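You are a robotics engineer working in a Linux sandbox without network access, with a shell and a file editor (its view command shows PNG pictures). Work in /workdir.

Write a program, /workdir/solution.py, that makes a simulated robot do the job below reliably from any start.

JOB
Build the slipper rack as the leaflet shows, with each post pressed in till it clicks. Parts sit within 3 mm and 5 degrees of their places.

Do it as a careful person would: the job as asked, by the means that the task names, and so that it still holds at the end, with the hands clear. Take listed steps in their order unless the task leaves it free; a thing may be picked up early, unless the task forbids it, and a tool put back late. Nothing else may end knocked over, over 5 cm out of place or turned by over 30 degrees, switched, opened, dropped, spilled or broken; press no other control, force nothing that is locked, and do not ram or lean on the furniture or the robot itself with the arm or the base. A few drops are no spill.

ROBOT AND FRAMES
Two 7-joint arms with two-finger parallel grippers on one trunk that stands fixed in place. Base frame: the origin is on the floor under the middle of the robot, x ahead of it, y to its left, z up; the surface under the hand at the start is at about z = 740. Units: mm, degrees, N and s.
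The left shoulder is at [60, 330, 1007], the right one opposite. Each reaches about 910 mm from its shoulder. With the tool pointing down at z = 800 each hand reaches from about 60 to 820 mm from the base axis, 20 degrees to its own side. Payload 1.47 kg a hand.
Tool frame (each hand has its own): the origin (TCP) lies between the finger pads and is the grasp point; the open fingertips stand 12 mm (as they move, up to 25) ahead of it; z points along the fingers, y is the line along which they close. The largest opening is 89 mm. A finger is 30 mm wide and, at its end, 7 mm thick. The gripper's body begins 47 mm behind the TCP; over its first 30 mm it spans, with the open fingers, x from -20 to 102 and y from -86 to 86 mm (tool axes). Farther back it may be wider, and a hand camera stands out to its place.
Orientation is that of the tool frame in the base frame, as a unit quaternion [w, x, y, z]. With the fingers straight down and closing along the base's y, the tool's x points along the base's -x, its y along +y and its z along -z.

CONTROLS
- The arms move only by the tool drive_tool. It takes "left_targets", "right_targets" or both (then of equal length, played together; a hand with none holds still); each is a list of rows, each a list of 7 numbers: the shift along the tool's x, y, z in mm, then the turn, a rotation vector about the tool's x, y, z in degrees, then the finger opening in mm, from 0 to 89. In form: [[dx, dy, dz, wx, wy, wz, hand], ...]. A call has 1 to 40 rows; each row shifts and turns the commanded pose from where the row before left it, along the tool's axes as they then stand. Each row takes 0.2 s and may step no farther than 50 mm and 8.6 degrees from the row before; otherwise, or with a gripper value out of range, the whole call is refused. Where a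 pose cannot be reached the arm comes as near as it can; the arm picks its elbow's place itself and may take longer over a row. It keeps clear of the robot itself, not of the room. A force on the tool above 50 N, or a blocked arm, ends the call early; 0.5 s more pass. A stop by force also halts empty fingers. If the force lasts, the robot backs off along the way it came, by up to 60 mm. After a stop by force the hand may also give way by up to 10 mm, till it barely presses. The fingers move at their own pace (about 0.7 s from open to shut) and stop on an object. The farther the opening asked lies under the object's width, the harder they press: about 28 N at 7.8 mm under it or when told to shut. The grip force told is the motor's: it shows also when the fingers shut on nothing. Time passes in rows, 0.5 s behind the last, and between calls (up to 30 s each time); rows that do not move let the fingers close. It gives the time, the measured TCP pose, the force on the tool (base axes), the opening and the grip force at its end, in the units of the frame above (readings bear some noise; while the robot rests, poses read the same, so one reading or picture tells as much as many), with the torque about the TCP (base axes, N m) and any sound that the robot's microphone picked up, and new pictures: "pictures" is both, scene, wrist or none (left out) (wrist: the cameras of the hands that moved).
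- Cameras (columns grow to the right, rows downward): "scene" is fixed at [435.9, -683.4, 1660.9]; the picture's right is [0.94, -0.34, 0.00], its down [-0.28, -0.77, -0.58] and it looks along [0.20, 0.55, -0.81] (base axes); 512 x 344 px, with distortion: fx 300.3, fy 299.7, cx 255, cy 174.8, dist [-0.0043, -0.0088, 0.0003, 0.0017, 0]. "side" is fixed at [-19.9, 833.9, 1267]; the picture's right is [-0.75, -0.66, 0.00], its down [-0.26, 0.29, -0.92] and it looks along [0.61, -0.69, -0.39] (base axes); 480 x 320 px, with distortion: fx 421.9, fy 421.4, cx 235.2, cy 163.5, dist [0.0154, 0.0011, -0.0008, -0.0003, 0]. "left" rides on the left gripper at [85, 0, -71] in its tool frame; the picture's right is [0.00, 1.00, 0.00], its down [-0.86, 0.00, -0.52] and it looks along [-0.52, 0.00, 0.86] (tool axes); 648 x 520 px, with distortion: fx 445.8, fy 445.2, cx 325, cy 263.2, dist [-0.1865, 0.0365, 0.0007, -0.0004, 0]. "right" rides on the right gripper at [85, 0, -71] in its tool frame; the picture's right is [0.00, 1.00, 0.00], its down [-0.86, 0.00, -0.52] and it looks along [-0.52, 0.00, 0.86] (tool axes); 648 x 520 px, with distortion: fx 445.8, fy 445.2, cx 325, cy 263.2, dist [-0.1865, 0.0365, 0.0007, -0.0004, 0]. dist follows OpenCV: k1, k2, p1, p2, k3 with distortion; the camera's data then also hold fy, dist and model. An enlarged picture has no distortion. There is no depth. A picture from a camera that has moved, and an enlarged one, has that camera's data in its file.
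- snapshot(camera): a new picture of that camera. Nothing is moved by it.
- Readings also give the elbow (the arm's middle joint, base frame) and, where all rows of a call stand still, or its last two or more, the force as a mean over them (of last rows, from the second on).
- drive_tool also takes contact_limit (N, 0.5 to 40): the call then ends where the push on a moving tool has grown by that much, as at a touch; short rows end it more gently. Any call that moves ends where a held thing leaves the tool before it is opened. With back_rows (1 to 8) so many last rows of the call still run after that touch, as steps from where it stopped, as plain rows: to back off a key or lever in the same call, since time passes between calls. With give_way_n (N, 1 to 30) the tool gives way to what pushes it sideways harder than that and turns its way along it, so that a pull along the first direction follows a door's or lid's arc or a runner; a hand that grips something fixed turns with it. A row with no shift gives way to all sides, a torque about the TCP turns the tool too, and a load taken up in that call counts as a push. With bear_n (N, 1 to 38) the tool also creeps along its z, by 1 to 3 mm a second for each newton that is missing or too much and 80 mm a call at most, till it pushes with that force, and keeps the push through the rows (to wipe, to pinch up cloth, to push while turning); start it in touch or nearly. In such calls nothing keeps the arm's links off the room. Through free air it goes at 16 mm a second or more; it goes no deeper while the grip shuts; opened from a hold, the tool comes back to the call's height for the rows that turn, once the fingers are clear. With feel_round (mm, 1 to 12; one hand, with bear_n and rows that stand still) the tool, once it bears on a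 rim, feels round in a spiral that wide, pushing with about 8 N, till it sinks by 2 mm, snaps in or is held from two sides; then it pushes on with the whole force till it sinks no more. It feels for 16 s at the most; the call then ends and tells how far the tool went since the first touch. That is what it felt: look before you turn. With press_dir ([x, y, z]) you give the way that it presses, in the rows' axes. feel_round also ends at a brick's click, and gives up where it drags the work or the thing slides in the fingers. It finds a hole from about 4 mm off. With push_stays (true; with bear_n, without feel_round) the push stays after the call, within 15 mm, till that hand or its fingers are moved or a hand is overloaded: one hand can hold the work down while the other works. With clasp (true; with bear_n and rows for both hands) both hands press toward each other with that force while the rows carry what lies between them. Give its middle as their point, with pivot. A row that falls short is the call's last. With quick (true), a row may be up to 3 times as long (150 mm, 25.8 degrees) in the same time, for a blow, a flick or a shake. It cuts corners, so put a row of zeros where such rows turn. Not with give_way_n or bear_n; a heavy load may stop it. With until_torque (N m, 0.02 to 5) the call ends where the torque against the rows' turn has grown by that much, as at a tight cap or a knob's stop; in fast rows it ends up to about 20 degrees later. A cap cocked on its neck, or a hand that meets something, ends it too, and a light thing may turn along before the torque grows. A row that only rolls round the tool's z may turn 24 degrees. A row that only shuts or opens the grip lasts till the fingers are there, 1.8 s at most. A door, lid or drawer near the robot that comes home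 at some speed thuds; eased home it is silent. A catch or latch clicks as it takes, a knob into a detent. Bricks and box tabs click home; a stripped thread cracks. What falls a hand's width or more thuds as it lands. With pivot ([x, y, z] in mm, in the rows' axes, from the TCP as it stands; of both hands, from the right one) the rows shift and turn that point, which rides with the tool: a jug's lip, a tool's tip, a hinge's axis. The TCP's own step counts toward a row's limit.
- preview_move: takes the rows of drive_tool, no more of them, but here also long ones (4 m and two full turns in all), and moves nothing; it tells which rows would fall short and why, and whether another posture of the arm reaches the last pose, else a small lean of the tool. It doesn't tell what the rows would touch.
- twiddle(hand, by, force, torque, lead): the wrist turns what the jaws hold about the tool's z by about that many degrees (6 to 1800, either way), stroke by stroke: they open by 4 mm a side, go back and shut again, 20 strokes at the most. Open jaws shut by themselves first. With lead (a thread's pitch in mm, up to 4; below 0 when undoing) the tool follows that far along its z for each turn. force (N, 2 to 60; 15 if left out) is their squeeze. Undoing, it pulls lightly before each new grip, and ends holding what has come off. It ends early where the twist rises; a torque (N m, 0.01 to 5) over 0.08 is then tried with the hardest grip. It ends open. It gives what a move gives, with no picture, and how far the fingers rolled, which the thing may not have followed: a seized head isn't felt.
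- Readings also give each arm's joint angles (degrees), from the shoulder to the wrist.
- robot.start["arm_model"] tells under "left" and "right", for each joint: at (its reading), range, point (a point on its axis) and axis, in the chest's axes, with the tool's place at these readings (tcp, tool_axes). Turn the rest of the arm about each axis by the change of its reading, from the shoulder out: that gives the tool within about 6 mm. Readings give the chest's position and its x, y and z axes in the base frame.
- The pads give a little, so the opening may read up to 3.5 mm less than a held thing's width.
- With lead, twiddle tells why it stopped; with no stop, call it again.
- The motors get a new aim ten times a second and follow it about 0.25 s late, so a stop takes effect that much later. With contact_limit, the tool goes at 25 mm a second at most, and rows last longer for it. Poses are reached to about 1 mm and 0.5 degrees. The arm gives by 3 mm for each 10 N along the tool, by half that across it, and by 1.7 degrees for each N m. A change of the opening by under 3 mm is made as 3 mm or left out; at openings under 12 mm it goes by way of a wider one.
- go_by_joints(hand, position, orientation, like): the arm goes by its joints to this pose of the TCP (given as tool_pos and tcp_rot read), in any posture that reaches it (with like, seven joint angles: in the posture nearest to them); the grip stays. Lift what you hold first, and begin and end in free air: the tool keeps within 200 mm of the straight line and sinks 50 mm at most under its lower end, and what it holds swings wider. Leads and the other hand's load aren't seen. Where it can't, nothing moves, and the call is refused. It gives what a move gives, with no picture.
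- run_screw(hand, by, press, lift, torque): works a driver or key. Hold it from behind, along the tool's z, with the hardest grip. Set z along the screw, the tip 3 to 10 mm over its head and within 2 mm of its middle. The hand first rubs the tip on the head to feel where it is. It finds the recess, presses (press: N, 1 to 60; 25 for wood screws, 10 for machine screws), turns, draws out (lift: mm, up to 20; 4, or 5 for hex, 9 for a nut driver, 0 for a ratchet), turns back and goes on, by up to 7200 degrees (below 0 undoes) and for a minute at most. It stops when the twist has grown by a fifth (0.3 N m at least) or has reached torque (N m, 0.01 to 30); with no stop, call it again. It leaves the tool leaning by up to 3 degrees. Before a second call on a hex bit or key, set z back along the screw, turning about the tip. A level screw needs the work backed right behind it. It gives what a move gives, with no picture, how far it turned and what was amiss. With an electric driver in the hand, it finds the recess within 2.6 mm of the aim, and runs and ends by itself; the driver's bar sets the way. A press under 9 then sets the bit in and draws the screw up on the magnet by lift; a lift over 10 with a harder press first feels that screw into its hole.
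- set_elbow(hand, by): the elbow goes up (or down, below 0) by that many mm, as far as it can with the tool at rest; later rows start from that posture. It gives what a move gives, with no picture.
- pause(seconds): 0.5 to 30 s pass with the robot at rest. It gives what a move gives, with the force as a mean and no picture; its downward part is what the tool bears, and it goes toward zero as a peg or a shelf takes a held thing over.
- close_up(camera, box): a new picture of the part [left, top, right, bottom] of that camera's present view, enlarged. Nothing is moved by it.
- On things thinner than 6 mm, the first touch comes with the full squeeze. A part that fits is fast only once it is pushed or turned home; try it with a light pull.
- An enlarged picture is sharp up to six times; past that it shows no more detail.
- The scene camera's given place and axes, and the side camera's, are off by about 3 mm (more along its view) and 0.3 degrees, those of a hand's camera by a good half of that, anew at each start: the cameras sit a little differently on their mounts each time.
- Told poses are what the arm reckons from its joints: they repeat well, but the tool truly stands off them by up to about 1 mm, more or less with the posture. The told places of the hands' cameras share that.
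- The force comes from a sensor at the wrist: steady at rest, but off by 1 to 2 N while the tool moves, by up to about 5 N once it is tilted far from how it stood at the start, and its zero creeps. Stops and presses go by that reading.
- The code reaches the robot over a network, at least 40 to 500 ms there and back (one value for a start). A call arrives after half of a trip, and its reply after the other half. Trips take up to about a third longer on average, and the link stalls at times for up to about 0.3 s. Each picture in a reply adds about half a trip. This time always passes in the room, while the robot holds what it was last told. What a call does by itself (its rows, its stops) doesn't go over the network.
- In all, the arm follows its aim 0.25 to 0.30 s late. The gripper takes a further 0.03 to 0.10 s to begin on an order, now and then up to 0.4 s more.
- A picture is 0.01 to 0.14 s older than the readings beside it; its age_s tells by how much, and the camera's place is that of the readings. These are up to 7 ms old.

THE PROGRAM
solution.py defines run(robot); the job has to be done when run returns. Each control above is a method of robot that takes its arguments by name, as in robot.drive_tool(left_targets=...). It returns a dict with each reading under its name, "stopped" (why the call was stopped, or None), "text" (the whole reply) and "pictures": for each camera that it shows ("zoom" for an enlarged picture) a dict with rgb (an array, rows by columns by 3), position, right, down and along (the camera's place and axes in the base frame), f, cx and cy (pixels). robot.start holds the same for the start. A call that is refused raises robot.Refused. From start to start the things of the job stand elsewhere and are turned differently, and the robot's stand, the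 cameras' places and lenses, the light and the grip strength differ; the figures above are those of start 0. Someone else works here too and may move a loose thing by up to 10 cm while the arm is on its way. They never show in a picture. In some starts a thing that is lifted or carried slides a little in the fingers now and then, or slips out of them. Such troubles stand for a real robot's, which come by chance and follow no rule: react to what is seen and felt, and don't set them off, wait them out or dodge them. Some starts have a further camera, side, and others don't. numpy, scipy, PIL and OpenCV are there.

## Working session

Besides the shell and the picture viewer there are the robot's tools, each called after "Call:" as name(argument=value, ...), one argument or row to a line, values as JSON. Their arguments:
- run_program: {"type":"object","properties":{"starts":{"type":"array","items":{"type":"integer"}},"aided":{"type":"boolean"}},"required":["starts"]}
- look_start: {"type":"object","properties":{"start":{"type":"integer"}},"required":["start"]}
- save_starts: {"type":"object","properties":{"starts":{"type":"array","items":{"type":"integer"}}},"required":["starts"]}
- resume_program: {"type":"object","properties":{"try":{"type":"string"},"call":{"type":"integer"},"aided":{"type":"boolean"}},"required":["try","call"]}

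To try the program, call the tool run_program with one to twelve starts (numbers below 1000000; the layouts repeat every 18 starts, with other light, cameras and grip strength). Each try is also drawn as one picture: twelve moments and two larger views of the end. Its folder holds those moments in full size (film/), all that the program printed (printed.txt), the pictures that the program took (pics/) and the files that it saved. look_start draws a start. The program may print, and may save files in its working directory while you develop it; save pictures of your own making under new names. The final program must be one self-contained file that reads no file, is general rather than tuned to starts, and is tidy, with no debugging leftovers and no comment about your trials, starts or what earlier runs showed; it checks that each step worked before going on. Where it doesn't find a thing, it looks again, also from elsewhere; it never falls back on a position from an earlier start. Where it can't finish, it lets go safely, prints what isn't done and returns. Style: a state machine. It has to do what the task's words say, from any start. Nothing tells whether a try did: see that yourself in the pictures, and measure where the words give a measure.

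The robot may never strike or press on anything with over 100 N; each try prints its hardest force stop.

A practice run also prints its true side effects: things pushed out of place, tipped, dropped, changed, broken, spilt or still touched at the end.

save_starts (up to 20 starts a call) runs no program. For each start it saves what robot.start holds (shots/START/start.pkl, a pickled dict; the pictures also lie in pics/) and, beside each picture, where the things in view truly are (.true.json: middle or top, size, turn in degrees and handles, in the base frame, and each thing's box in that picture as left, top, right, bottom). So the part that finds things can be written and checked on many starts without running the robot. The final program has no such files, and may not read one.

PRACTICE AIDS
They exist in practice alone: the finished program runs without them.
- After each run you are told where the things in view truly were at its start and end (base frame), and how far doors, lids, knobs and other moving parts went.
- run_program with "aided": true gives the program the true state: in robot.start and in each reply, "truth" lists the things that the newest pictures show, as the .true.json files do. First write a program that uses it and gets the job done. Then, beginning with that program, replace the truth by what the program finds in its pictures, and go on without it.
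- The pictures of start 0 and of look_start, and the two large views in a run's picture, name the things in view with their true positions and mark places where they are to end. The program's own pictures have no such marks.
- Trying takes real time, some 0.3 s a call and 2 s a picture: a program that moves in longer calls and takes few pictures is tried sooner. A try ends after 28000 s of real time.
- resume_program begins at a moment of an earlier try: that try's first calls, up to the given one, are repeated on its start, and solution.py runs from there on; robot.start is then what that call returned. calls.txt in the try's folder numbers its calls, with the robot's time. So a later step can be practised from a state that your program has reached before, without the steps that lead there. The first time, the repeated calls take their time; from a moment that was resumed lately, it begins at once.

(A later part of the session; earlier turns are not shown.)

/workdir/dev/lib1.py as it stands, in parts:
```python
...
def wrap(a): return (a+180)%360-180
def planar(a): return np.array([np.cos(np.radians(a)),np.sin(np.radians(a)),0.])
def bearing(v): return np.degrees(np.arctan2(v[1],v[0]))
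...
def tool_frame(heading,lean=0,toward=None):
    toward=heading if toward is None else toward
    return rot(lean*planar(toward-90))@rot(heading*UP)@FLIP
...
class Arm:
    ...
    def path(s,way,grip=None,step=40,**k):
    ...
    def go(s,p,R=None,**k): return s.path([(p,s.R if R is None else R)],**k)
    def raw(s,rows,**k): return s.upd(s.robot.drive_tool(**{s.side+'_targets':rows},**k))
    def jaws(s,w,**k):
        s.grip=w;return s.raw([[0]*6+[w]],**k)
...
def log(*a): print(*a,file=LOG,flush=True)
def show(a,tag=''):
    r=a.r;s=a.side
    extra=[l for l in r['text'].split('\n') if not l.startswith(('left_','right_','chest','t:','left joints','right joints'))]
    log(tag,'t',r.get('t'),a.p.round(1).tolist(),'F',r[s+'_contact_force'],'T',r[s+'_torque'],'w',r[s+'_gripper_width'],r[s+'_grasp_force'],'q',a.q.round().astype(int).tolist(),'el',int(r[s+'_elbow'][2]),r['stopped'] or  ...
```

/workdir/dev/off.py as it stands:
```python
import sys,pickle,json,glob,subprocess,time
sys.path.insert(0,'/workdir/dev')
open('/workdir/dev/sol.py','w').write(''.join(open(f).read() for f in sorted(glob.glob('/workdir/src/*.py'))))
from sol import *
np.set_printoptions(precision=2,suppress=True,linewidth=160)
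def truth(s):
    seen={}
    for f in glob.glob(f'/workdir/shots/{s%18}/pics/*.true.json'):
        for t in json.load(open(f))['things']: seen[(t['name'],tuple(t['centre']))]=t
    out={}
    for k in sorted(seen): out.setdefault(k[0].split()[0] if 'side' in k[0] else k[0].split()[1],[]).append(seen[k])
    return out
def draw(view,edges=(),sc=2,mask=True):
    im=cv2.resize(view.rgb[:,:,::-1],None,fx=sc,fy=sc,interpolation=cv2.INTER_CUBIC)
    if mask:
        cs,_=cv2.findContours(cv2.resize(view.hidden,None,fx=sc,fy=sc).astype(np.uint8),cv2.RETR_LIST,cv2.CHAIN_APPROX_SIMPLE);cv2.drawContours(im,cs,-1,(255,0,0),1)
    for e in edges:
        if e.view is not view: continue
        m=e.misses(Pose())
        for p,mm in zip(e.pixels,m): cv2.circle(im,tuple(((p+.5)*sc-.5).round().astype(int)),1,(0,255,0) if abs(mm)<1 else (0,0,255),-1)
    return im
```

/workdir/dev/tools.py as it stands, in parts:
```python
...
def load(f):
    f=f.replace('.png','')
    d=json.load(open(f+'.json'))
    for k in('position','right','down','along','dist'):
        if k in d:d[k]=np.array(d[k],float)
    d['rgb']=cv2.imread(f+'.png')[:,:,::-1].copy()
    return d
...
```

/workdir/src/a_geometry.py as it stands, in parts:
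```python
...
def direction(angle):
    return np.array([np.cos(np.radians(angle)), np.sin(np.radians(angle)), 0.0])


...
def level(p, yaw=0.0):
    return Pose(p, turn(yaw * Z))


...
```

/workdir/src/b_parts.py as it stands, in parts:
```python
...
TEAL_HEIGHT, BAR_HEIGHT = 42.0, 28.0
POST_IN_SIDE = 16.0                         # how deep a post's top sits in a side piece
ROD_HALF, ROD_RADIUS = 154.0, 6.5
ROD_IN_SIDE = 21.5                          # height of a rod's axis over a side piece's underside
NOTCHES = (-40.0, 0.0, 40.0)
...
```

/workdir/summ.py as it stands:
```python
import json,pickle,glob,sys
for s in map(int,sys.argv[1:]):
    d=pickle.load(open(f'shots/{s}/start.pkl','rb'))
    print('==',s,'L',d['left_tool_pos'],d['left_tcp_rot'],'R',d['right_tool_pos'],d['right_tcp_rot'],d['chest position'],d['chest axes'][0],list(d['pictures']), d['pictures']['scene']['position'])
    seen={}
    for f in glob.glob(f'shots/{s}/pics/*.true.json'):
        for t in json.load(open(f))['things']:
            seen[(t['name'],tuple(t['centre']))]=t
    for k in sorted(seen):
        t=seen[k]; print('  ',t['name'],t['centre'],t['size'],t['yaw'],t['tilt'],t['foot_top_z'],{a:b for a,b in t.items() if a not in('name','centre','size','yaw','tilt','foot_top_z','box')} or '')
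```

```bash
cd /workdir; cat > dev/lay.py <<'E'
from off import *
ims=[]
for s in range(18):
    T=truth(s);im=np.full((420,230,3),255,np.uint8)
    P=lambda p:(int((p[0]-330)/3),int((680-p[1])/3))
    def seg(c,yaw,h,col,w):
        d=direction(yaw)[:2]*h;c=np.array(c[:2]);cv2.line(im,P(c-d),P(c+d),col,w)
    x0=T['rod'][0]['centre'][0];dy=round((min(r['centre'][1] for r in T['rod'])+394)/50)*50
    cv2.line(im,P((x0-218,-600)),P((x0-218,700)),(0,0,0),1)
    for r in T['rod']: seg(r['centre'],0,154,(120,120,120),3)
    for r in T['post']: cv2.circle(im,P(r['centre']),3,(0,0,0),-1)
    cv2.rectangle(im,P((x0+78,dy+245)),P((x0+162,dy+445)),(0,100,200),1)
    for k,c in(('teal',(160,160,0)),('pink',(180,100,255))):
        for r in T.get(k,[]):
            seg(r['centre'],r['yaw']+90,80,c,7);cv2.line(im,P(r['centre']),P(r['centre']+direction(r['yaw'])*30),c,2)
    b=T['base'][0];B=level(b['centre'],b['yaw']);cv2.polylines(im,[np.array([P(B@[x,y,0]) for x,y in((-164,-89),(164,-89),(164,89),(-164,89))])],True,(0,0,0),2)
    for sy in(330,-330): cv2.circle(im,P((60,sy)),640//3,(0,0,255),1)
    cv2.putText(im,str(s),(190,20),0,.6,(0,0,0),2);cv2.rectangle(im,(0,0),(229,419),(0,0,0),1);ims.append(im)
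cv2.imwrite('v/lay.png',np.vstack([np.hstack(ims[i:i+6]) for i in(0,6,12)]))
print(truth(1)['base'],truth(1)['teal'])
E
cd /workdir; PYTHONPATH=dev python dev/lay.py
```

```text
Traceback (most recent call last):
  File "/workdir/dev/lay.py", line 1, in <module>
    from off import *
  File "/workdir/dev/off.py", line 4, in <module>
    from sol import *
  File "/workdir/dev/sol.py", line 9, in <module>
    import cv2
ModuleNotFoundError: No module named 'cv2'
```

View /workdir/v/lay.png

```text
The path /workdir/v/lay.png does not exist. Please provide a valid path.
```

```bash
cd /workdir; echo $PYTHONPATH; python dev/lay.py
```

```text
[{'name': 'rack base', 'centre': [600.0, 58.0, 753.0], 'size': [329.0, 179.0, 26.0], 'yaw': -96.0, 'tilt': 0, 'foot_top_z': [740.0, 766.0], 'box': [-26, 154, 282, 339]}] [{'name': 'teal side piece', 'centre': [405.0, 366.0, 761.0], 'size': [27.0, 177.0, 42.0], 'yaw': -7.0, 'tilt': 0, 'foot_top_z': [740.0, 782.0], 'box': [329, 32, 538, 100]}, {'name': 'teal side piece', 'centre': [438.0, 96.0, 761.0], 'size': [27.0, 177.0, 42.0], 'yaw': 164.0, 'tilt': 0, 'foot_top_z': [740.0, 782.0], 'box': [23, 59, 229, 155]}]
```

View /workdir/v/lay.png

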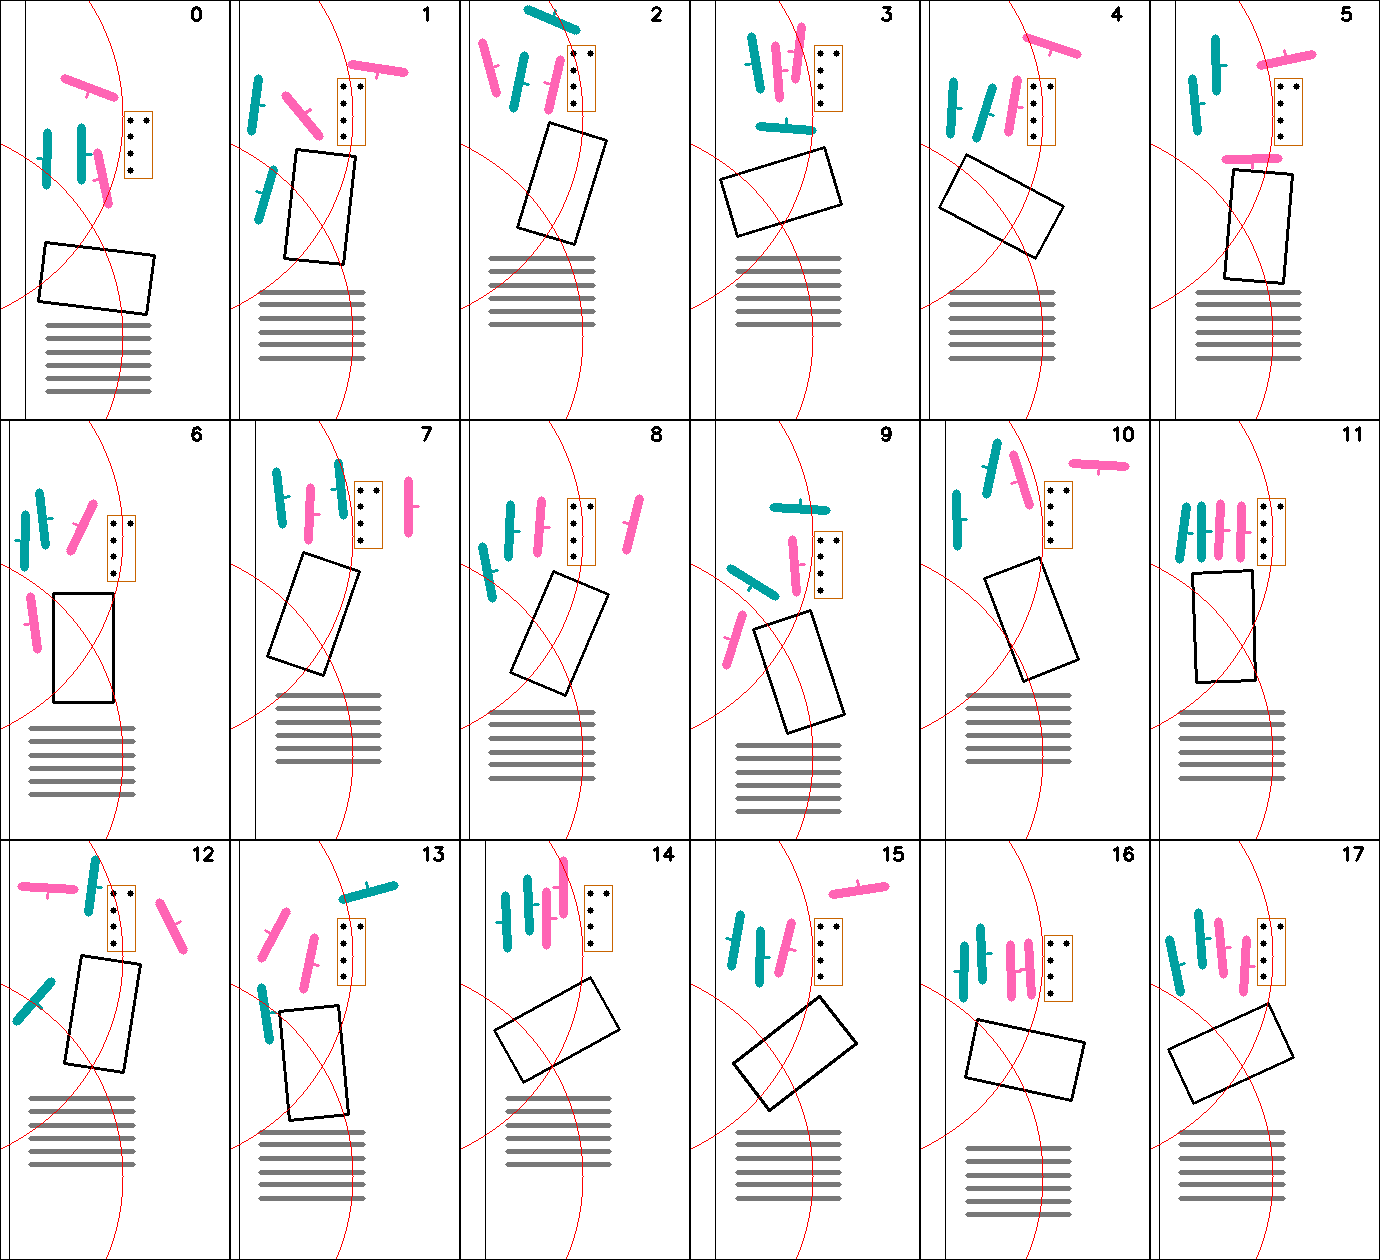

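```bash
cd /workdir; python summ.py 17 | cut -c1-110; cat > dev/e9.py <<'E'
def run(robot):
    R=Arm(robot,'right');L=Arm(robot,'left');data=[]
    S={}
    def truth(name,near):
        T=robot.snapshot(camera='scene')['truth']
        c=[t for t in T if name in t['name']]
        t=min(c,key=lambda t:np.linalg.norm(np.array(t['centre'])[:len(near)]-near));log('   truth',t['name'],t['centre'],t['yaw'],t['tilt'],t['foot_top_z']);return t
    def snap(a,tag):
        r=a.raw([[0]*6+[a.grip]]*2,pictures='wrist');data.append((tag,a.side,a.p,a.R,r[a.side+'_gripper_width'],r['pictures'][a.side]));pickle.dump(data,open('views.pkl','wb'))
    def frame(a,p,yaw,lean=0):
        rad=bearing(np.array(p)-a.shoulder)
        return tool_frame(rad+wrap(2*(yaw-rad))/2,lean,rad)
    def still(a,n=2,**k): return a.raw([[0]*6+[a.grip]]*n,**k)
    def over(a,p,Rm,z,grip=None):
        a.path([([*a.p[:2],max(z,a.p[2])],a.R),([*p[:2],z],Rm),(p,Rm)],grip=grip);still(a);a.go(p,Rm)
    def down(a,d,lim,step=2):
        v=a.R.T@[0,0,-step];return a.raw([[*v,0,0,0,a.grip]]*int(d/step),contact_limit=lim)
    R.go([400,-400,1100],tool_frame(0))
    t=truth('base',[600,0]);b=np.array(t['centre'])
    Rm=frame(L,b,t['yaw']);over(L,[*b[:2],820],Rm,1000,30);snap(L,'base0');L.go([*b[:2],768],contact_limit=10);L.jaws(0);show(L,'base grip')
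    L.go([*b[:2],800]);still(L,3);show(L,'base lifted');snap(L,'base held')
    yaw=62;c=np.array([530,50,0.])
    L.go([530,50,800],tool_frame(yaw));L.go([530,50,760],contact_limit=6);show(L,'base down');L.jaws(30);L.go([530,50,900])
    t=truth('base',[530,50]);c=np.array([*t['centre'][:2],0]);ex,ey=planar(yaw),planar(yaw+90)
    posts=[(670,270),(670,320),(670,370),(670,420),(720,270),(720,320),(720,370),(720,420)]
    def post(xy,to,top,H):
        p=np.array([*xy,841.]);Rm=tool_frame(0,10)
        over(L,p+[0,0,60],Rm,H,34);L.go(p,contact_limit=10);L.jaws(0);L.go(p+[0,0,60]);show(L,'post up');snap(L,'post held')
        q=np.array([*to[:2],top-14.+30]);Rm=tool_frame(bearing(q-L.shoulder),10)
        over(L,q,Rm,max(H,q[2]+20));snap(L,'post hover');down(L,40,6);show(L,'post touch')
        still(L,2,bear_n=24,feel_round=4,press_dir=list(L.R.T@[0,0,-1]));show(L,'post felt')
        L.jaws(34);L.go(L.p+[0,0,45]);L.jaws(0);Rm=frame(L,q,0);L.go([*q[:2],top+25+10],Rm);down(L,30,36,1);show(L,'post pressed');L.go(L.p+[0,0,40]);truth('post',[*to[:2],top-56])
    corners=[c+sx*150*ex+sy*75*ey for sx in(-1,1) for sy in(-1,1)]
    for i in range(4): post(posts[i],corners[i],861,990)
    def side(name,near,s,z,H):
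        t=truth(name,near);p=np.array([*t['centre'][:2],768.]);want=yaw+(180 if s>0 else 0)
        h=bearing(c+s*150*ex-L.shoulder);h=h+wrap(2*(yaw+90-h))/2;hp=h+t['yaw']-want
        over(L,p+[0,0,70],tool_frame(hp),H,34);snap(L,name+' before');L.go(p,contact_limit=10);L.jaws(0);L.go(p+[0,0,60]);show(L,name+' up');snap(L,name+' held')
        q=c+s*150*ex+[0,0,z+28+12];over(L,q,tool_frame(h),max(H,q[2]+10));snap(L,name+' hover');down(L,40,6);show(L,name+' touch')
        for k in range(3): down(L,10,12,1);show(L,name+' push')
        L.jaws(34);L.go(L.p+[0,0,50]);truth(name,q[:2]);snap(L,name+' let go')
        for sy in(-1,1):
            L.jaws(13 if name=='teal' else 0);e=q+sy*75*ey;e[2]=z+(42 if name=='teal' else 28)+25+8
            L.path([([*e[:2],e[2]+20],tool_frame(h)),(e,tool_frame(h))]);down(L,34,36,1);show(L,name+' boss');L.go(L.p+[0,0,40])
        snap(L,name+' done');return truth(name,q[:2])
    def rods(ys,z,H):
        L.go([*L.p[:2],H]);L.go([330,520,1080],tool_frame(0))
        for y,n in zip(ys,(40,0,-40)):
            t=truth('rod',[575,y,762]);p=np.array([*t['centre'][:2],772.])
            over(R,p+[80,0,150],tool_frame(0),H,30);snap(R,'rod before');R.go(p+[0,0,30]);still(R);R.go(p,contact_limit=10);R.jaws(0);R.go(p+[0,0,60]);show(R,'rod up');snap(R,'rod held')
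            q=c+n*ey+[0,0,z+10+25];over(R,q,tool_frame(yaw),H);snap(R,'rod hover');down(R,40,4);show(R,'rod touch');down(R,6,10,1);show(R,'rod push')
            R.jaws(30);R.go(R.p+[0,0,50]);truth('rod',[*q[:2],z]);snap(R,'rod done')
        R.go([*R.p[:2],H]);R.go([400,-400,1100],tool_frame(0))
    side('teal',[420,270],-1,861,960);t=side('teal',[490,350],1,861,960);zt=t['foot_top_z'][0]
    rods([-196,-236,-276],zt+21.5,960)
    for i in range(4): post(posts[4+i],corners[i],zt+42+95,1110 if i else 1020)
    z2=zt+42+95
    side('pink',[550,320],-1,z2,1050);t=side('pink',[630,270],1,z2,1050)
    rods([-316,-356,-396],t['foot_top_z'][0]+21.5,1060)
E
cat dev/lib1.py dev/e9.py > solution.py
```

```text
== 17 L [332.6, 623.4, 998.4] [0.0, 0.0, 1.0, 0.0] R [451.0, -106.2, 1043.9] [0.001, 0.0, 1.0, 0.0] [-0.0, 0.1
   pink side piece [543.0, 356.0, 754.0] [27.0, 177.0, 28.0] 5.0 0 [740.0, 768.0] 
   pink side piece [615.0, 301.0, 754.0] [27.0, 177.0, 28.0] -3.0 0 [740.0, 768.0] 
   rack base [573.0, 39.0, 753.0] [329.0, 179.0, 26.0] 25.0 0 [740.0, 766.0] 
   rack post [670.0, 270.0, 799.0] [19.0, 19.0, 112.0] -90.0 0 [743.0, 855.0] 
   rack post [670.0, 320.0, 799.0] [19.0, 19.0, 112.0] -90.0 0 [743.0, 855.0] 
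   rack post [670.0, 370.0, 799.0] [19.0, 19.0, 112.0] -90.0 0 [743.0, 855.0] 
   rack post [670.0, 420.0, 799.0] [19.0, 19.0, 112.0] -90.0 0 [743.0, 855.0] 
   rack post [720.0, 420.0, 799.0] [19.0, 19.0, 112.0] -90.0 0 [743.0, 855.0] 
   shelf rod [575.0, -394.0, 762.0] [13.0, 13.0, 308.0] 90.0 90 [755.0, 770.0] 
   shelf rod [575.0, -354.0, 762.0] [13.0, 13.0, 308.0] 90.0 90 [755.0, 770.0] 
   shelf rod [575.0, -316.0, 762.0] [13.0, 13.0, 308.0] 90.0 90 [755.0, 770.0] 
   shelf rod [575.0, -276.0, 762.0] [13.0, 13.0, 308.0] 90.0 90 [755.0, 770.0] 
   shelf rod [575.0, -234.0, 762.0] [13.0, 13.0, 308.0] 90.0 90 [755.0, 770.0] 
   shelf rod [575.0, -196.0, 762.0] [13.0, 13.0, 308.0] 90.0 90 [755.0, 770.0] 
   teal side piece [405.0, 302.0, 761.0] [27.0, 177.0, 42.0] 12.0 0 [740.0, 782.0] 
   teal side piece [482.0, 383.0, 761.0] [27.0, 177.0, 42.0] 5.0 0 [740.0, 782.0] 
```

Call:
run_program(
  starts=[17],
  aided=true,
)

```text
start 17: the program ran to its end; ended at 912 s after 434 calls; force stops 0; side effects: none; picture: runs/009_start17/film.png
truly, at the start (base frame, mm): rack base middle [573.0, 39.0, 753.0], turned 25.0 degrees; teal side piece middle [405.0, 302.0, 761.0], turned 12.0 degrees; teal side piece middle [482.0, 383.0, 761.0], turned 5.0 degrees; shelf rod middle [575.0, -196.0, 762.0], turned 90.0 degrees; shelf rod middle [575.0, -234.0, 762.0], turned 90.0 degrees; shelf rod middle [575.0, -276.0, 762.0], turned 90.0 degrees; pink side piece middle [543.0, 356.0, 754.0], turned 5.0 degrees; pink side piece middle [615.0, 301.0, 754.0], turned -3.0 degrees; shelf rod middle [575.0, -316.0, 762.0], turned 90.0 degrees; shelf rod middle [575.0, -354.0, 762.0], turned 90.0 degrees; shelf rod middle [575.0, -394.0, 762.0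], turned 90.0 degrees; rack post middle [670.0, 420.0, 799.0], turned -90.0 degrees; rack post middle [670.0, 370.0, 799.0], turned -90.0 degrees; rack post middle [670.0, 320.0, 799.0], turned -90.0 degrees; rack post middle [670.0, 270.0, 799.0], turned -90.0 degrees; rack post middle [720.0, 420.0, 799.0], turned -90.0 degrees
truly, at the end (base frame, mm): rack base middle [533.0, 49.0, 753.0], turned 61.0 degrees; teal side piece middle [460.0, -82.0, 862.0], turned 61.0 degrees; teal side piece middle [604.0, 181.0, 862.0], turned -119.0 degrees; shelf rod middle [496.0, 70.0, 865.0], turned 151.0 degrees; shelf rod middle [532.0, 50.0, 865.0], turned 151.0 degrees; shelf rod middle [569.0, 29.0, 865.0], turned 151.0 degrees; pink side piece middle [460.0, -83.0, 972.0], turned 61.0 degrees; pink side piece middle [584.0, 144.0, 878.0], turned 60.0 degrees; shelf rod middle [494.0, 67.0, 889.0], turned 153.0 degrees; shelf rod middle [530.0, 50.0, 889.0], turned 151.0 degrees; shelf rod middle [564.0, 33.0, 889.0], turned 152.0 degrees; rack post middle [539.0, 217.0, 805.0], turned -99.0 degrees; rack post middle [670.0, 145.0, 805.0], turned -97.0 degrees; rack post middle [395.0, -46.0, 805.0], turned -121.0 degrees; rack post middle [526.0, -118.0, 805.0], turned -125.0 degrees; rack post middle [748.0, 255.0, 750.0], turned 173.0 degrees
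```

```bash
cd /workdir; sed -e 's/ q \[[^]]*\] el [0-9]*//' runs/009_start17/log.txt | cut -c1-260 | head -75
```

```text
   truth rack base [573.0, 39.0, 753.0] 25.0 0 [740.0, 766.0]
base grip t 20.3 [572.8, 38.9, 768.1] F [-0.8, 0.8, -0.1] T [0.08, -0.27, 0.23] w 12.7 28.3  
base lifted t 22.4 [572.7, 38.8, 800.1] F [-0.1, 0.9, -4.0] T [-0.14, 0.0, 0.0] w 12.7 27.9  
base down t 27.5 [530.0, 49.5, 768.0] F [-1.0, 0.7, -2.0] T [0.03, -0.01, 0.06] w 12.7 28.5 stopped in row 1 (left hand): the force on the tool changed by as much as was asked; the commanded pose now lies on the row's line, as far along as the tool got ["stopp
   truth rack base [530.0, 50.0, 753.0] 62.0 0 [740.0, 766.0]
post up t 40.5 [670.1, 270.4, 900.7] F [0.3, 0.4, -0.6] T [-0.08, 0.01, -0.03] w 18.8 28.2  
post touch t 52.3 [525.3, -117.7, 848.0] F [0.3, 0.1, 0.4] T [-0.08, -0.02, -0.02] w 18.8 28.2 stopped in row 16 (left hand): the force on the tool changed by as much as was asked; the commanded pose now lies on the row's line, as far along as the tool got ["s
post felt t 69.6 [526.6, -117.6, 846.7] F [-5.2, -2.6, 9.0] T [-0.22, 0.34, -0.02] w 18.8 28.0  ['the left tool went since the first touch: [0.8, 0.4, -1.3]']
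post pressed t 82.4 [526.6, -119.7, 885.6] F [-5.0, 6.2, 24.9] T [0.19, 0.33, 0.0] w 0.0 21.9  ['heard: snap']
   truth rack post [525.0, -118.0, 805.0] -125.0 0 [749.0, 861.0]
post up t 94.5 [669.4, 320.7, 900.3] F [-0.1, 0.2, -0.7] T [-0.06, -0.04, -0.02] w 18.8 28.6  
post touch t 106.8 [394.0, -47.7, 848.6] F [-0.4, 0.5, 0.8] T [-0.01, 0.01, -0.01] w 18.8 28.0 stopped in row 17 (left hand): the force on the tool changed by as much as was asked; the commanded pose now lies on the row's line, as far along as the tool got ["s
post felt t 124.0 [393.9, -47.3, 846.9] F [-0.6, -1.8, 9.7] T [-0.12, 0.08, -0.03] w 18.8 27.8  ['the left tool went since the first touch: [0.0, 0.7, -1.5]']
post pressed t 135.7 [393.6, -47.4, 885.6] F [-0.4, 0.5, 0.7] T [-0.02, -0.02, -0.02] w 0.0 22.8 stopped in row 28 (left hand): the force on the tool changed by as much as was asked; the commanded pose now lies on the row's line, as far along as the tool got [
   truth rack post [394.0, -48.0, 805.0] -121.0 0 [749.0, 861.0]
post up t 148.0 [669.6, 369.4, 900.4] F [0.2, 0.2, -0.8] T [-0.05, 0.0, -0.04] w 18.8 27.5  
post touch t 159.0 [667.4, 147.1, 849.0] F [-0.3, -0.8, 0.2] T [-0.17, 0.06, -0.04] w 18.8 27.7 stopped in row 16 (left hand): the force on the tool changed by as much as was asked; the commanded pose now lies on the row's line, as far along as the tool got ["
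post felt t 176.2 [668.0, 146.9, 847.9] F [-2.7, -2.3, 9.2] T [-0.29, 0.26, -0.05] w 18.8 27.4  ['the left tool went since the first touch: [0.2, -0.2, -1.1]']
post pressed t 187.7 [669.0, 145.6, 886.0] F [-7.1, 2.7, 27.6] T [0.06, 0.38, -0.04] w 0.0 22.4  ['heard: snap']
   truth rack post [668.0, 146.0, 805.0] -96.0 0 [749.0, 861.0]
post up t 199.0 [670.7, 420.5, 901.7] F [0.0, 0.4, -0.1] T [-0.08, 0.01, -0.04] w 18.8 27.8  
post touch t 210.5 [535.4, 216.8, 847.5] F [-0.1, 0.4, -0.1] T [-0.11, -0.04, -0.05] w 18.8 27.5 stopped in row 18 (left hand): the force on the tool changed by as much as was asked; the commanded pose now lies on the row's line, as far along as the tool got [
post felt t 227.7 [535.7, 218.0, 846.1] F [-0.6, -3.1, 9.1] T [-0.26, 0.06, -0.04] w 18.8 27.7  ['the left tool went since the first touch: [-0.1, 1.6, -1.3]']
post pressed t 238.8 [538.8, 215.9, 885.4] F [0.1, 0.4, 0.2] T [-0.07, 0.03, -0.02] w 0.0 22.3 stopped in row 26 (left hand): the force on the tool changed by as much as was asked; the commanded pose now lies on the row's line, as far along as the tool got ['h
   truth rack post [539.0, 216.0, 805.0] -99.0 0 [749.0, 861.0]
   truth teal side piece [405.0, 302.0, 761.0] 12.0 0 [740.0, 782.0]
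teal up t 251.9 [404.0, 302.0, 828.0] F [0.2, 0.5, -0.3] T [-0.06, 0.01, -0.03] w 16.8 28.1  
teal touch t 262.8 [459.6, -82.6, 885.7] F [-0.7, 0.4, 0.3] T [-0.06, -0.09, -0.05] w 16.8 27.9 stopped in row 11 (left hand): the force on the tool changed by as much as was asked; the commanded pose now lies on the row's line, as far along as the tool got ["
teal push t 265.4 [459.8, -82.6, 875.6] F [-0.5, -2.2, 0.6] T [-0.12, -0.05, -0.25] w 17.2 27.9  
teal push t 268.1 [459.9, -83.0, 869.4] F [-1.4, -0.6, 7.9] T [0.09, 0.37, -0.25] w 17.2 27.8  
teal push t 270.4 [460.0, -82.8, 869.4] F [0.3, -1.5, 0.0] T [-0.12, -0.04, -0.12] w 17.2 27.2 stopped in row 9 (left hand): the force on the tool changed by as much as was asked; the commanded pose now lies on the row's line, as far along as the tool got ["st
   truth teal side piece [461.0, -82.0, 862.0] 62.0 0 [841.0, 883.0]
teal boss t 283.9 [525.6, -118.8, 908.5] F [-2.2, 2.6, 8.3] T [0.15, 0.13, -0.02] w 13.2 0.4  
teal boss t 296.1 [393.4, -48.3, 908.2] F [-1.3, 2.3, 8.6] T [0.09, 0.02, -0.02] w 13.2 0.3  
   truth teal side piece [461.0, -82.0, 862.0] 62.0 0 [841.0, 883.0]
   truth teal side piece [482.0, 383.0, 761.0] 5.0 0 [740.0, 782.0]
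teal up t 311.8 [481.0, 383.0, 826.8] F [0.2, 0.2, -1.2] T [-0.03, 0.03, -0.02] w 16.8 27.5  
teal touch t 323.3 [600.8, 182.2, 889.5] F [-0.4, 0.4, 0.4] T [-0.01, 0.0, -0.02] w 16.8 27.9 stopped in row 9 (left hand): the force on the tool changed by as much as was asked; the commanded pose now lies on the row's line, as far along as the tool got ["sto
teal push t 325.9 [600.8, 182.3, 889.5] F [0.0, 0.3, 0.0] T [-0.04, -0.05, -0.02] w 16.8 27.7 stopped in row 9 (left hand): the force on the tool changed by as much as was asked; the commanded pose now lies on the row's line, as far along as the tool got ["sto
teal push t 328.4 [600.8, 182.3, 889.4] F [-0.1, 0.5, 1.5] T [0.03, 0.07, -0.04] w 16.8 27.6 stopped in row 10 (left hand): the force on the tool changed by as much as was asked; the commanded pose now lies on the row's line, as far along as the tool got ["sto
teal push t 330.6 [600.6, 182.5, 889.4] F [-0.3, 0.3, 1.4] T [-0.06, -0.17, -0.02] w 16.8 27.9 stopped in row 8 (left hand): the force on the tool changed by as much as was asked; the commanded pose now lies on the row's line, as far along as the tool got ["st
   truth teal side piece [601.0, 182.0, 882.0] -118.0 0 [861.0, 903.0]
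teal boss t 343.6 [669.8, 144.9, 928.6] F [-7.4, 2.8, 32.9] T [0.0, 0.46, -0.03] w 13.6 1.6  
teal boss t 355.7 [535.6, 216.9, 928.3] F [-0.9, 1.0, 3.4] T [-0.05, 0.07, -0.02] w 13.2 0.2 stopped in row 29 (left hand): the force on the tool changed by as much as was asked; the commanded pose now lies on the row's line, as far along as the tool got ["sto
   truth teal side piece [602.0, 182.0, 882.0] -118.0 0 [861.0, 903.0]
   truth shelf rod [575.0, -196.0, 762.0] 90.0 90 [755.0, 770.0]
rod up t 373.9 [575.3, -196.0, 831.3] F [0.1, -0.5, -0.9] T [0.08, 0.01, 0.01] w 12.5 27.8  
rod touch t 385.8 [494.7, 68.7, 886.2] F [0.4, -0.5, -0.8] T [0.05, -0.01, -0.07] w 12.5 27.8 stopped in row 19 (right hand): the force on the tool changed by as much as was asked; the commanded pose now lies on the row's line, as far along as the tool got ["s
rod push t 387.6 [495.9, 68.3, 882.2] F [0.7, -1.9, 3.2] T [0.24, -0.11, -0.34] w 12.7 27.4  
   truth shelf rod [496.0, 69.0, 872.0] 152.0 87 [857.0, 887.0]
   truth shelf rod [575.0, -234.0, 762.0] 90.0 90 [755.0, 770.0]
rod up t 405.4 [575.6, -233.6, 832.6] F [-0.5, -0.4, -0.7] T [0.06, -0.08, -0.01] w 12.5 28.6  
rod touch t 417.0 [529.8, 50.4, 887.9] F [-0.3, -0.3, -0.7] T [0.04, -0.05, -0.01] w 12.5 28.1 stopped in row 17 (right hand): the force on the tool changed by as much as was asked; the commanded pose now lies on the row's line, as far along as the tool got ["
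rod push t 418.9 [530.0, 50.1, 882.4] F [-0.2, -0.5, -0.7] T [0.08, -0.03, 0.0] w 12.5 28.3  
   truth shelf rod [532.0, 50.0, 865.0] 151.0 90 [857.0, 872.0]
   truth shelf rod [575.0, -276.0, 762.0] 90.0 90 [755.0, 770.0]
rod up t 435.9 [574.5, -275.7, 831.8] F [-0.4, -0.4, -1.0] T [0.06, -0.05, 0.0] w 12.5 27.8  
rod touch t 448.0 [565.8, 30.9, 883.5] F [0.8, -1.5, 0.9] T [0.18, -0.09, -0.03] w 12.5 28.1 stopped in row 20 (right hand): the force on the tool changed by as much as was asked; the commanded pose now lies on the row's line, as far along as the tool got ["st
rod push t 449.8 [567.1, 31.4, 882.5] F [2.4, -2.1, 5.7] T [0.27, -0.14, 0.19] w 12.5 27.7  
   truth shelf rod [569.0, 28.0, 865.0] 151.0 90 [856.0, 873.0]
post up t 471.4 [720.1, 269.5, 901.1] F [0.3, 0.4, -0.4] T [-0.06, 0.03, -0.05] w 18.8 28.0  
post touch t 485.6 [526.4, -118.7, 973.6] F [0.0, 0.7, 0.1] T [-0.09, 0.02, -0.05] w 18.8 28.0  
post felt t 503.4 [527.3, -119.4, 963.8] F [-3.0, 1.3, 9.1] T [0.03, 0.21, -0.05] w 18.8 27.7  ['the left tool went since the first touch: [0.8, -0.4, -0.9]']
post pressed t 515.1 [526.9, -119.0, 1003.5] F [-1.8, 3.3, 20.8] T [0.08, 0.16, -0.05] w 0.0 21.9  ['heard: snap']
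   truth rack post [526.0, -118.0, 805.0] -125.0 0 [749.0, 861.0]
post up t 528.5 [719.8, 320.2, 900.9] F [-0.2, 0.4, 0.1] T [-0.08, -0.03, -0.06] w 18.8 28.1  
post touch t 542.1 [394.3, -47.9, 973.9] F [0.7, 1.6, -0.1] T [0.03, -0.06, -0.04] w 18.8 28.3  
post felt t 559.8 [394.5, -47.9, 964.5] F [2.2, 0.1, 7.3] T [-0.12, -0.23, -0.06] w 18.8 28.2  ['the left tool went since the first touch: [-0.3, 0.0, -1.1]']
post pressed t 571.1 [392.4, -49.8, 1003.1] F [-9.2, 8.1, 31.4] T [0.3, 0.37, -0.04] w 0.0 22.5  ['heard: snap']
   truth rack post [395.0, -46.0, 805.0] -121.0 0 [749.0, 861.0]
post up t 584.5 [719.1, 369.7, 900.6] F [-0.4, 0.4, -1.0] T [-0.08, -0.07, -0.06] w 18.8 27.9  
post touch t 597.0 [667.3, 146.4, 980.8] F [0.0, 0.7, 0.2] T [-0.12, -0.02, -0.07] w 18.8 27.8 stopped in row 20 (left hand): the force on the tool changed by as much as was asked; the commanded pose now lies on the row's line, as far along as the tool got ["s
post felt t 614.3 [667.8, 146.8, 979.8] F [-0.3, 2.7, 7.9] T [0.09, 0.05, -0.06] w 18.8 27.8  ['the left tool went since the first touch: [0.3, 0.4, -1.2]']
post pressed t 626.0 [666.6, 146.6, 1002.7] F [-0.1, 0.7, 0.0] T [-0.11, 0.0, -0.04] w 0.0 22.6  
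   truth rack post [670.0, 145.0, 805.0] -97.0 0 [749.0, 861.0]
```

View /workdir/runs/009_start17/film.png

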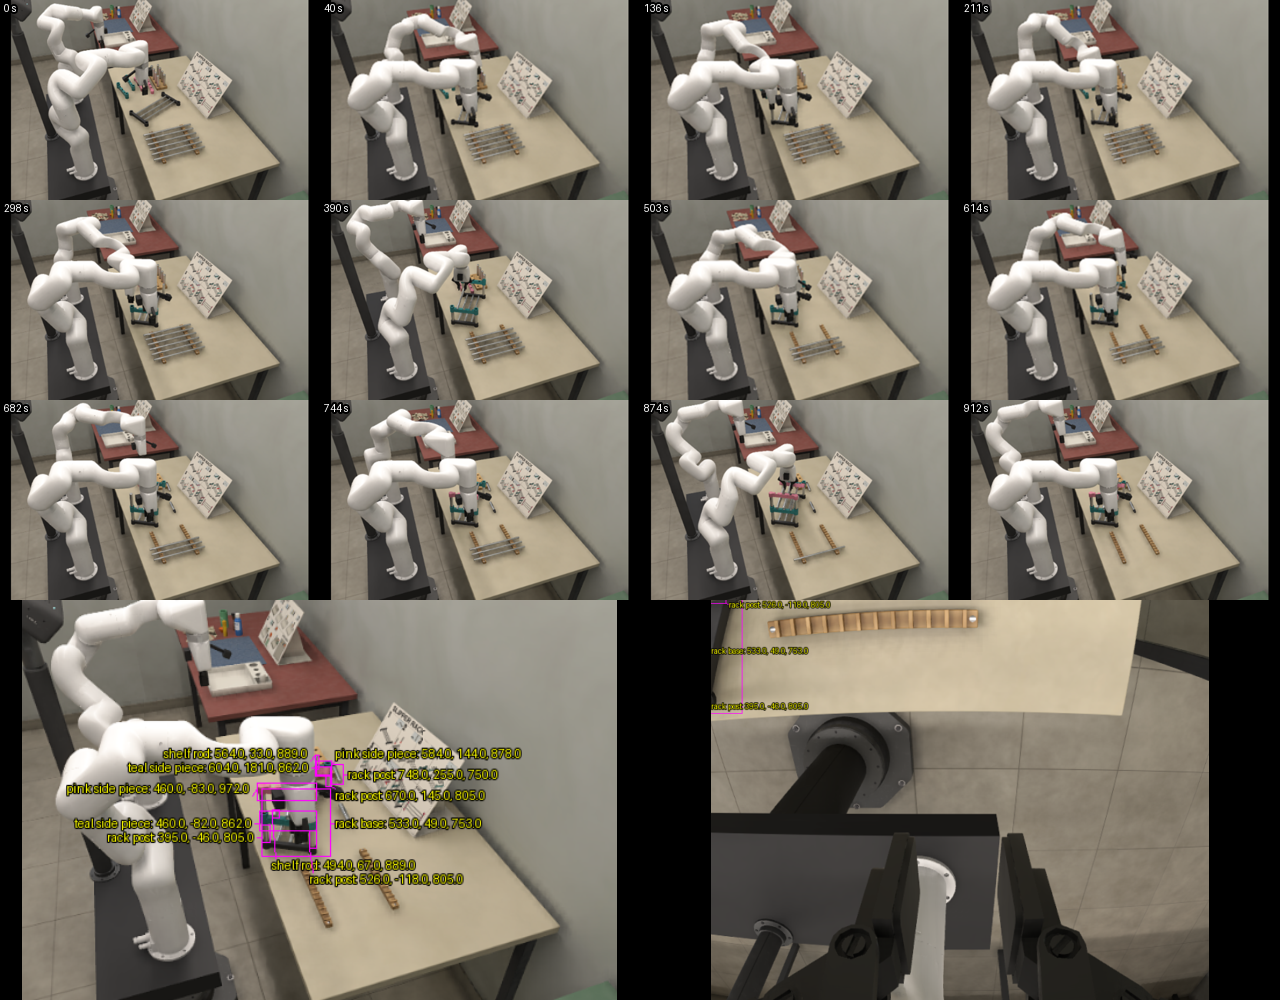

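```bash
cd /workdir; python - <<'E'
import re
for i,l in enumerate(open('runs/009_start17/log.txt')):
    h=re.findall(r"heard: [^'\"]*",l)
    if i>=75 or h:
        l=re.sub(r' q \[.*','',l.strip()); print(l[:120],h, )
E
grep -n -i -E "heard|snap" runs/009_start17/calls.txt | head -30; sed -n 20,30p runs/009_start17/calls.txt | cut -c1-250; grep "teal push" runs/009_start17/log.txt | sed -n 3p
```

```text
post pressed t 82.4 [526.6, -119.7, 885.6] F [-5.0, 6.2, 24.9] T [0.19, 0.33, 0.0] w 0.0 21.9 ['heard: snap']
post pressed t 135.7 [393.6, -47.4, 885.6] F [-0.4, 0.5, 0.7] T [-0.02, -0.02, -0.02] w 0.0 22.8 ['heard: snap']
post pressed t 187.7 [669.0, 145.6, 886.0] F [-7.1, 2.7, 27.6] T [0.06, 0.38, -0.04] w 0.0 22.4 ['heard: snap']
post pressed t 238.8 [538.8, 215.9, 885.4] F [0.1, 0.4, 0.2] T [-0.07, 0.03, -0.02] w 0.0 22.3 ['heard: snap']
post pressed t 515.1 [526.9, -119.0, 1003.5] F [-1.8, 3.3, 20.8] T [0.08, 0.16, -0.05] w 0.0 21.9 ['heard: snap']
post pressed t 571.1 [392.4, -49.8, 1003.1] F [-9.2, 8.1, 31.4] T [0.3, 0.37, -0.04] w 0.0 22.5 ['heard: snap']
post up t 639.0 [720.1, 419.9, 901.1] F [-0.1, 0.7, -0.2] T [-0.12, -0.02, -0.07] w 18.8 27.8 []
post touch t 651.8 [535.3, 217.2, 981.0] F [0.0, 0.7, 0.0] T [-0.14, -0.02, -0.06] w 18.8 28.4 []
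post felt t 669.0 [535.5, 217.4, 980.1] F [0.2, 2.1, 7.4] T [0.02, -0.08, -0.08] w 18.8 28.3 []
post pressed t 681.4 [533.9, 218.2, 1002.7] F [0.0, 0.9, 0.3] T [-0.13, 0.01, -0.03] w 0.0 22.8 []
truth rack post [539.0, 217.0, 805.0] -99.0 0 [749.0, 861.0] []
truth pink side piece [543.0, 356.0, 754.0] 5.0 0 [740.0, 768.0] []
pink up t 695.4 [543.2, 355.7, 828.5] F [0.1, 0.7, -0.2] T [-0.09, 0.02, -0.04] w 17.2 28.2 []
pink touch t 708.6 [459.9, -82.4, 997.7] F [1.0, -0.2, 0.5] T [-0.14, -0.01, -0.23] w 16.8 27.4 []
pink push t 711.2 [459.8, -82.8, 988.1] F [0.5, 0.1, 0.5] T [-0.14, -0.04, -0.23] w 17.2 28.5 []
pink push t 713.9 [459.8, -83.0, 986.5] F [-1.2, 1.7, 11.5] T [-0.17, -0.13, -0.17] w 17.2 27.7 []
pink push t 716.3 [459.8, -82.7, 986.8] F [0.0, 0.3, 1.7] T [-0.13, -0.11, -0.08] w 17.2 27.7 []
truth pink side piece [460.0, -82.0, 972.0] 62.0 0 [958.0, 986.0] []
pink boss t 729.5 [522.7, -116.2, 1043.1] F [-0.1, 0.4, -0.1] T [-0.04, 0.0, -0.03] w 0.0 22.1 []
pink boss t 741.7 [394.0, -47.8, 1026.6] F [0.2, 0.4, 0.2] T [-0.05, 0.04, -0.04] w 0.0 21.7 []
truth pink side piece [460.0, -82.0, 972.0] 62.0 0 [958.0, 986.0] []
truth pink side piece [614.0, 301.0, 754.0] -3.0 0 [740.0, 768.0] []
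pink up t 758.1 [614.6, 299.9, 828.4] F [0.3, 1.0, -0.3] T [-0.15, 0.04, -0.05] w 16.8 27.8 []
pink touch t 771.9 [601.4, 182.4, 997.6] F [0.0, 0.4, -0.1] T [-0.06, 0.0, -0.04] w 16.8 28.3 []
pink push t 774.5 [601.3, 182.2, 988.1] F [-0.1, 0.4, -0.1] T [-0.06, -0.01, -0.04] w 16.8 27.8 []
pink push t 777.1 [601.4, 182.2, 977.3] F [-0.1, 0.6, -0.5] T [-0.09, -0.01, -0.04] w 16.8 28.1 []
pink push t 779.7 [601.4, 182.1, 967.8] F [0.1, 0.5, -0.4] T [-0.07, 0.03, -0.04] w 16.8 27.7 []
truth pink side piece [584.0, 144.0, 878.0] 60.0 143 [859.0, 897.0] []
pink boss t 793.3 [666.7, 147.0, 1025.3] F [-0.3, 0.5, 0.0] T [-0.07, -0.05, -0.04] w 0.0 21.9 []
pink boss t 805.7 [534.6, 218.2, 1026.0] F [-0.1, 0.8, 0.2] T [-0.12, -0.01, -0.04] w 0.0 21.9 []
truth pink side piece [584.0, 144.0, 878.0] 60.0 143 [859.0, 897.0] []
truth shelf rod [575.0, -316.0, 762.0] 90.0 90 [755.0, 770.0] []
rod up t 824.8 [574.4, -316.1, 831.5] F [-0.3, -0.6, -1.3] T [0.1, -0.03, -0.01] w 12.5 28.6 []
rod touch t 837.7 [495.0, 67.8, 895.6] F [-0.7, -0.8, 0.5] T [0.25, -0.14, 0.02] w 12.5 27.8 []
rod push t 839.5 [495.6, 68.6, 895.1] F [-1.8, -2.4, 8.4] T [0.34, -0.16, 0.0] w 12.5 27.5 []
truth shelf rod [495.0, 70.0, 889.0] 153.0 85 [870.0, 909.0] []
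truth shelf rod [575.0, -354.0, 762.0] 90.0 90 [755.0, 770.0] []
rod up t 857.8 [575.6, -353.1, 832.7] F [-0.3, -0.6, -1.2] T [0.1, -0.05, 0.0] w 12.5 28.0 []
rod touch t 869.9 [530.8, 49.5, 894.9] F [-1.1, -1.7, 1.1] T [0.38, -0.18, 0.03] w 12.5 28.4 []
rod push t 871.7 [531.2, 49.9, 894.5] F [-1.4, -2.9, 7.8] T [0.25, -0.09, 0.0] w 12.5 27.7 []
truth shelf rod [531.0, 51.0, 889.0] 151.0 85 [870.0, 909.0] []
truth shelf rod [575.0, -394.0, 762.0] 90.0 90 [755.0, 770.0] []
rod up t 889.9 [574.9, -392.8, 831.4] F [-0.3, -0.5, -1.7] T [0.08, -0.04, 0.0] w 12.5 27.6 []
rod touch t 901.9 [566.2, 32.0, 912.3] F [-0.1, -0.3, -0.7] T [0.09, -0.02, 0.01] w 12.5 27.6 []
rod push t 903.7 [566.0, 32.2, 909.8] F [-0.4, -0.9, 2.9] T [0.49, -0.23, 0.01] w 12.5 27.5 []
truth shelf rod [564.0, 33.0, 889.0] 152.0 85 [868.0, 910.0] []
2:2 5.5 s snapshot
16:16 30.0 s snapshot
36:36 83.3 s snapshot
56:56 136.6 s snapshot
76:76 188.6 s snapshot
96:96 239.8 s snapshot
97:97 239.9 s snapshot
116:116 272.6 s snapshot
127:127 298.1 s snapshot
128:128 298.3 s snapshot
147:147 332.7 s snapshot
158:158 357.7 s snapshot
161:161 361.2 s snapshot
180:180 390.1 s snapshot
182:182 391.4 s snapshot
201:201 421.0 s snapshot
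203:203 422.2 s snapshot
222:222 452.8 s snapshot
245:245 516.1 s snapshot
265:265 572.0 s snapshot
285:285 627.7 s snapshot
305:305 682.2 s snapshot
306:306 682.4 s snapshot
325:325 718.5 s snapshot
336:336 743.7 s snapshot
337:337 743.8 s snapshot
356:356 782.1 s snapshot
367:367 807.9 s snapshot
370:370 811.5 s snapshot
389:389 842.2 s snapshot
20 38.4 s drive_tool
21 39.4 s drive_tool
22 40.5 s drive_tool
23 41.5 s drive_tool
24 45.5 s drive_tool
25 46.6 s drive_tool
26 47.4 s drive_tool
27 48.4 s drive_tool
28 52.3 s drive_tool
29 69.6 s drive_tool
30 71.0 s drive_tool
teal push t 270.4 [460.0, -82.8, 869.4] F [0.3, -1.5, 0.0] T [-0.12, -0.04, -0.12] w 17.2 27.2 q [23, 28, 27, 99, -15, 57, 27] el 1243 stopped in row 9 (left hand): the force on the tool changed by as much as was asked; the commanded pose now lies on the row's line, as far along as the tool got ["stopped in row 9 (left hand): the force on the tool changed by as much as was asked; the commanded pose now lies on the row's line, as far along as the tool got"]
```

```bash
cd /workdir
sed -i 's/POST_IN_SIDE = 16.0 /POST_IN_SIDE = 20.0 /; s/ROD_IN_SIDE = 21.5 /ROD_IN_SIDE = 23.5 /' src/b_parts.py
cat > dev/vw.py <<'E'
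import pickle,sys,cv2,numpy as np
# vw.py pkl cols scale idx...
d=pickle.load(open(sys.argv[1],'rb'));cols=int(sys.argv[2]);sc=float(sys.argv[3])
if len(sys.argv)==4: print([(i,v[0]) for i,v in enumerate(d)]);sys.exit()
ims=[]
for i in map(int,sys.argv[4:]):
    im=cv2.resize(d[i][5]['rgb'][:,:,::-1],None,fx=sc,fy=sc,interpolation=cv2.INTER_AREA).copy();cv2.putText(im,f'{i} {d[i][0]}',(3,14),0,.5,(0,255,255),1);ims.append(im)
while len(ims)%cols: ims.append(ims[0]*0)
cv2.imwrite('/workdir/v/a.png',np.vstack([np.hstack(ims[i:i+cols]) for i in range(0,len(ims),cols)]))
E
python dev/vw.py runs/009_start17/views.pkl 1 1; python dev/vw.py runs/009_start17/views.pkl 3 0.8 2 3 10 11 12 20
```

```text
[(0, 'base0'), (1, 'base held'), (2, 'post held'), (3, 'post hover'), (4, 'post held'), (5, 'post hover'), (6, 'post held'), (7, 'post hover'), (8, 'post held'), (9, 'post hover'), (10, 'teal before'), (11, 'teal held'), (12, 'teal hover'), (13, 'teal let go'), (14, 'teal done'), (15, 'teal before'), (16, 'teal held'), (17, 'teal hover'), (18, 'teal let go'), (19, 'teal done'), (20, 'rod before'), (21, 'rod held'), (22, 'rod hover'), (23, 'rod done'), (24, 'rod before'), (25, 'rod held'), (26, 'rod hover'), (27, 'rod done'), (28, 'rod before'), (29, 'rod held'), (30, 'rod hover'), (31, 'rod done'), (32, 'post held'), (33, 'post hover'), (34, 'post held'), (35, 'post hover'), (36, 'post held'), (37, 'post hover'), (38, 'post held'), (39, 'post hover'), (40, 'pink before'), (41, 'pink held'), (42, 'pink hover'), (43, 'pink let go'), (44, 'pink done'), (45, 'pink before'), (46, 'pink held'), (47, 'pink hover'), (48, 'pink let go'), (49, 'pink done'), (50, 'rod before'), (51, 'rod held'), (52, 'rod hover'), (53, 'rod done'), (54, 'rod before'), (55, 'rod held'), (56, 'rod hover'), (57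, 'rod done'), (58, 'rod before'), (59, 'rod held'), (60, 'rod hover'), (61, 'rod done')]
```

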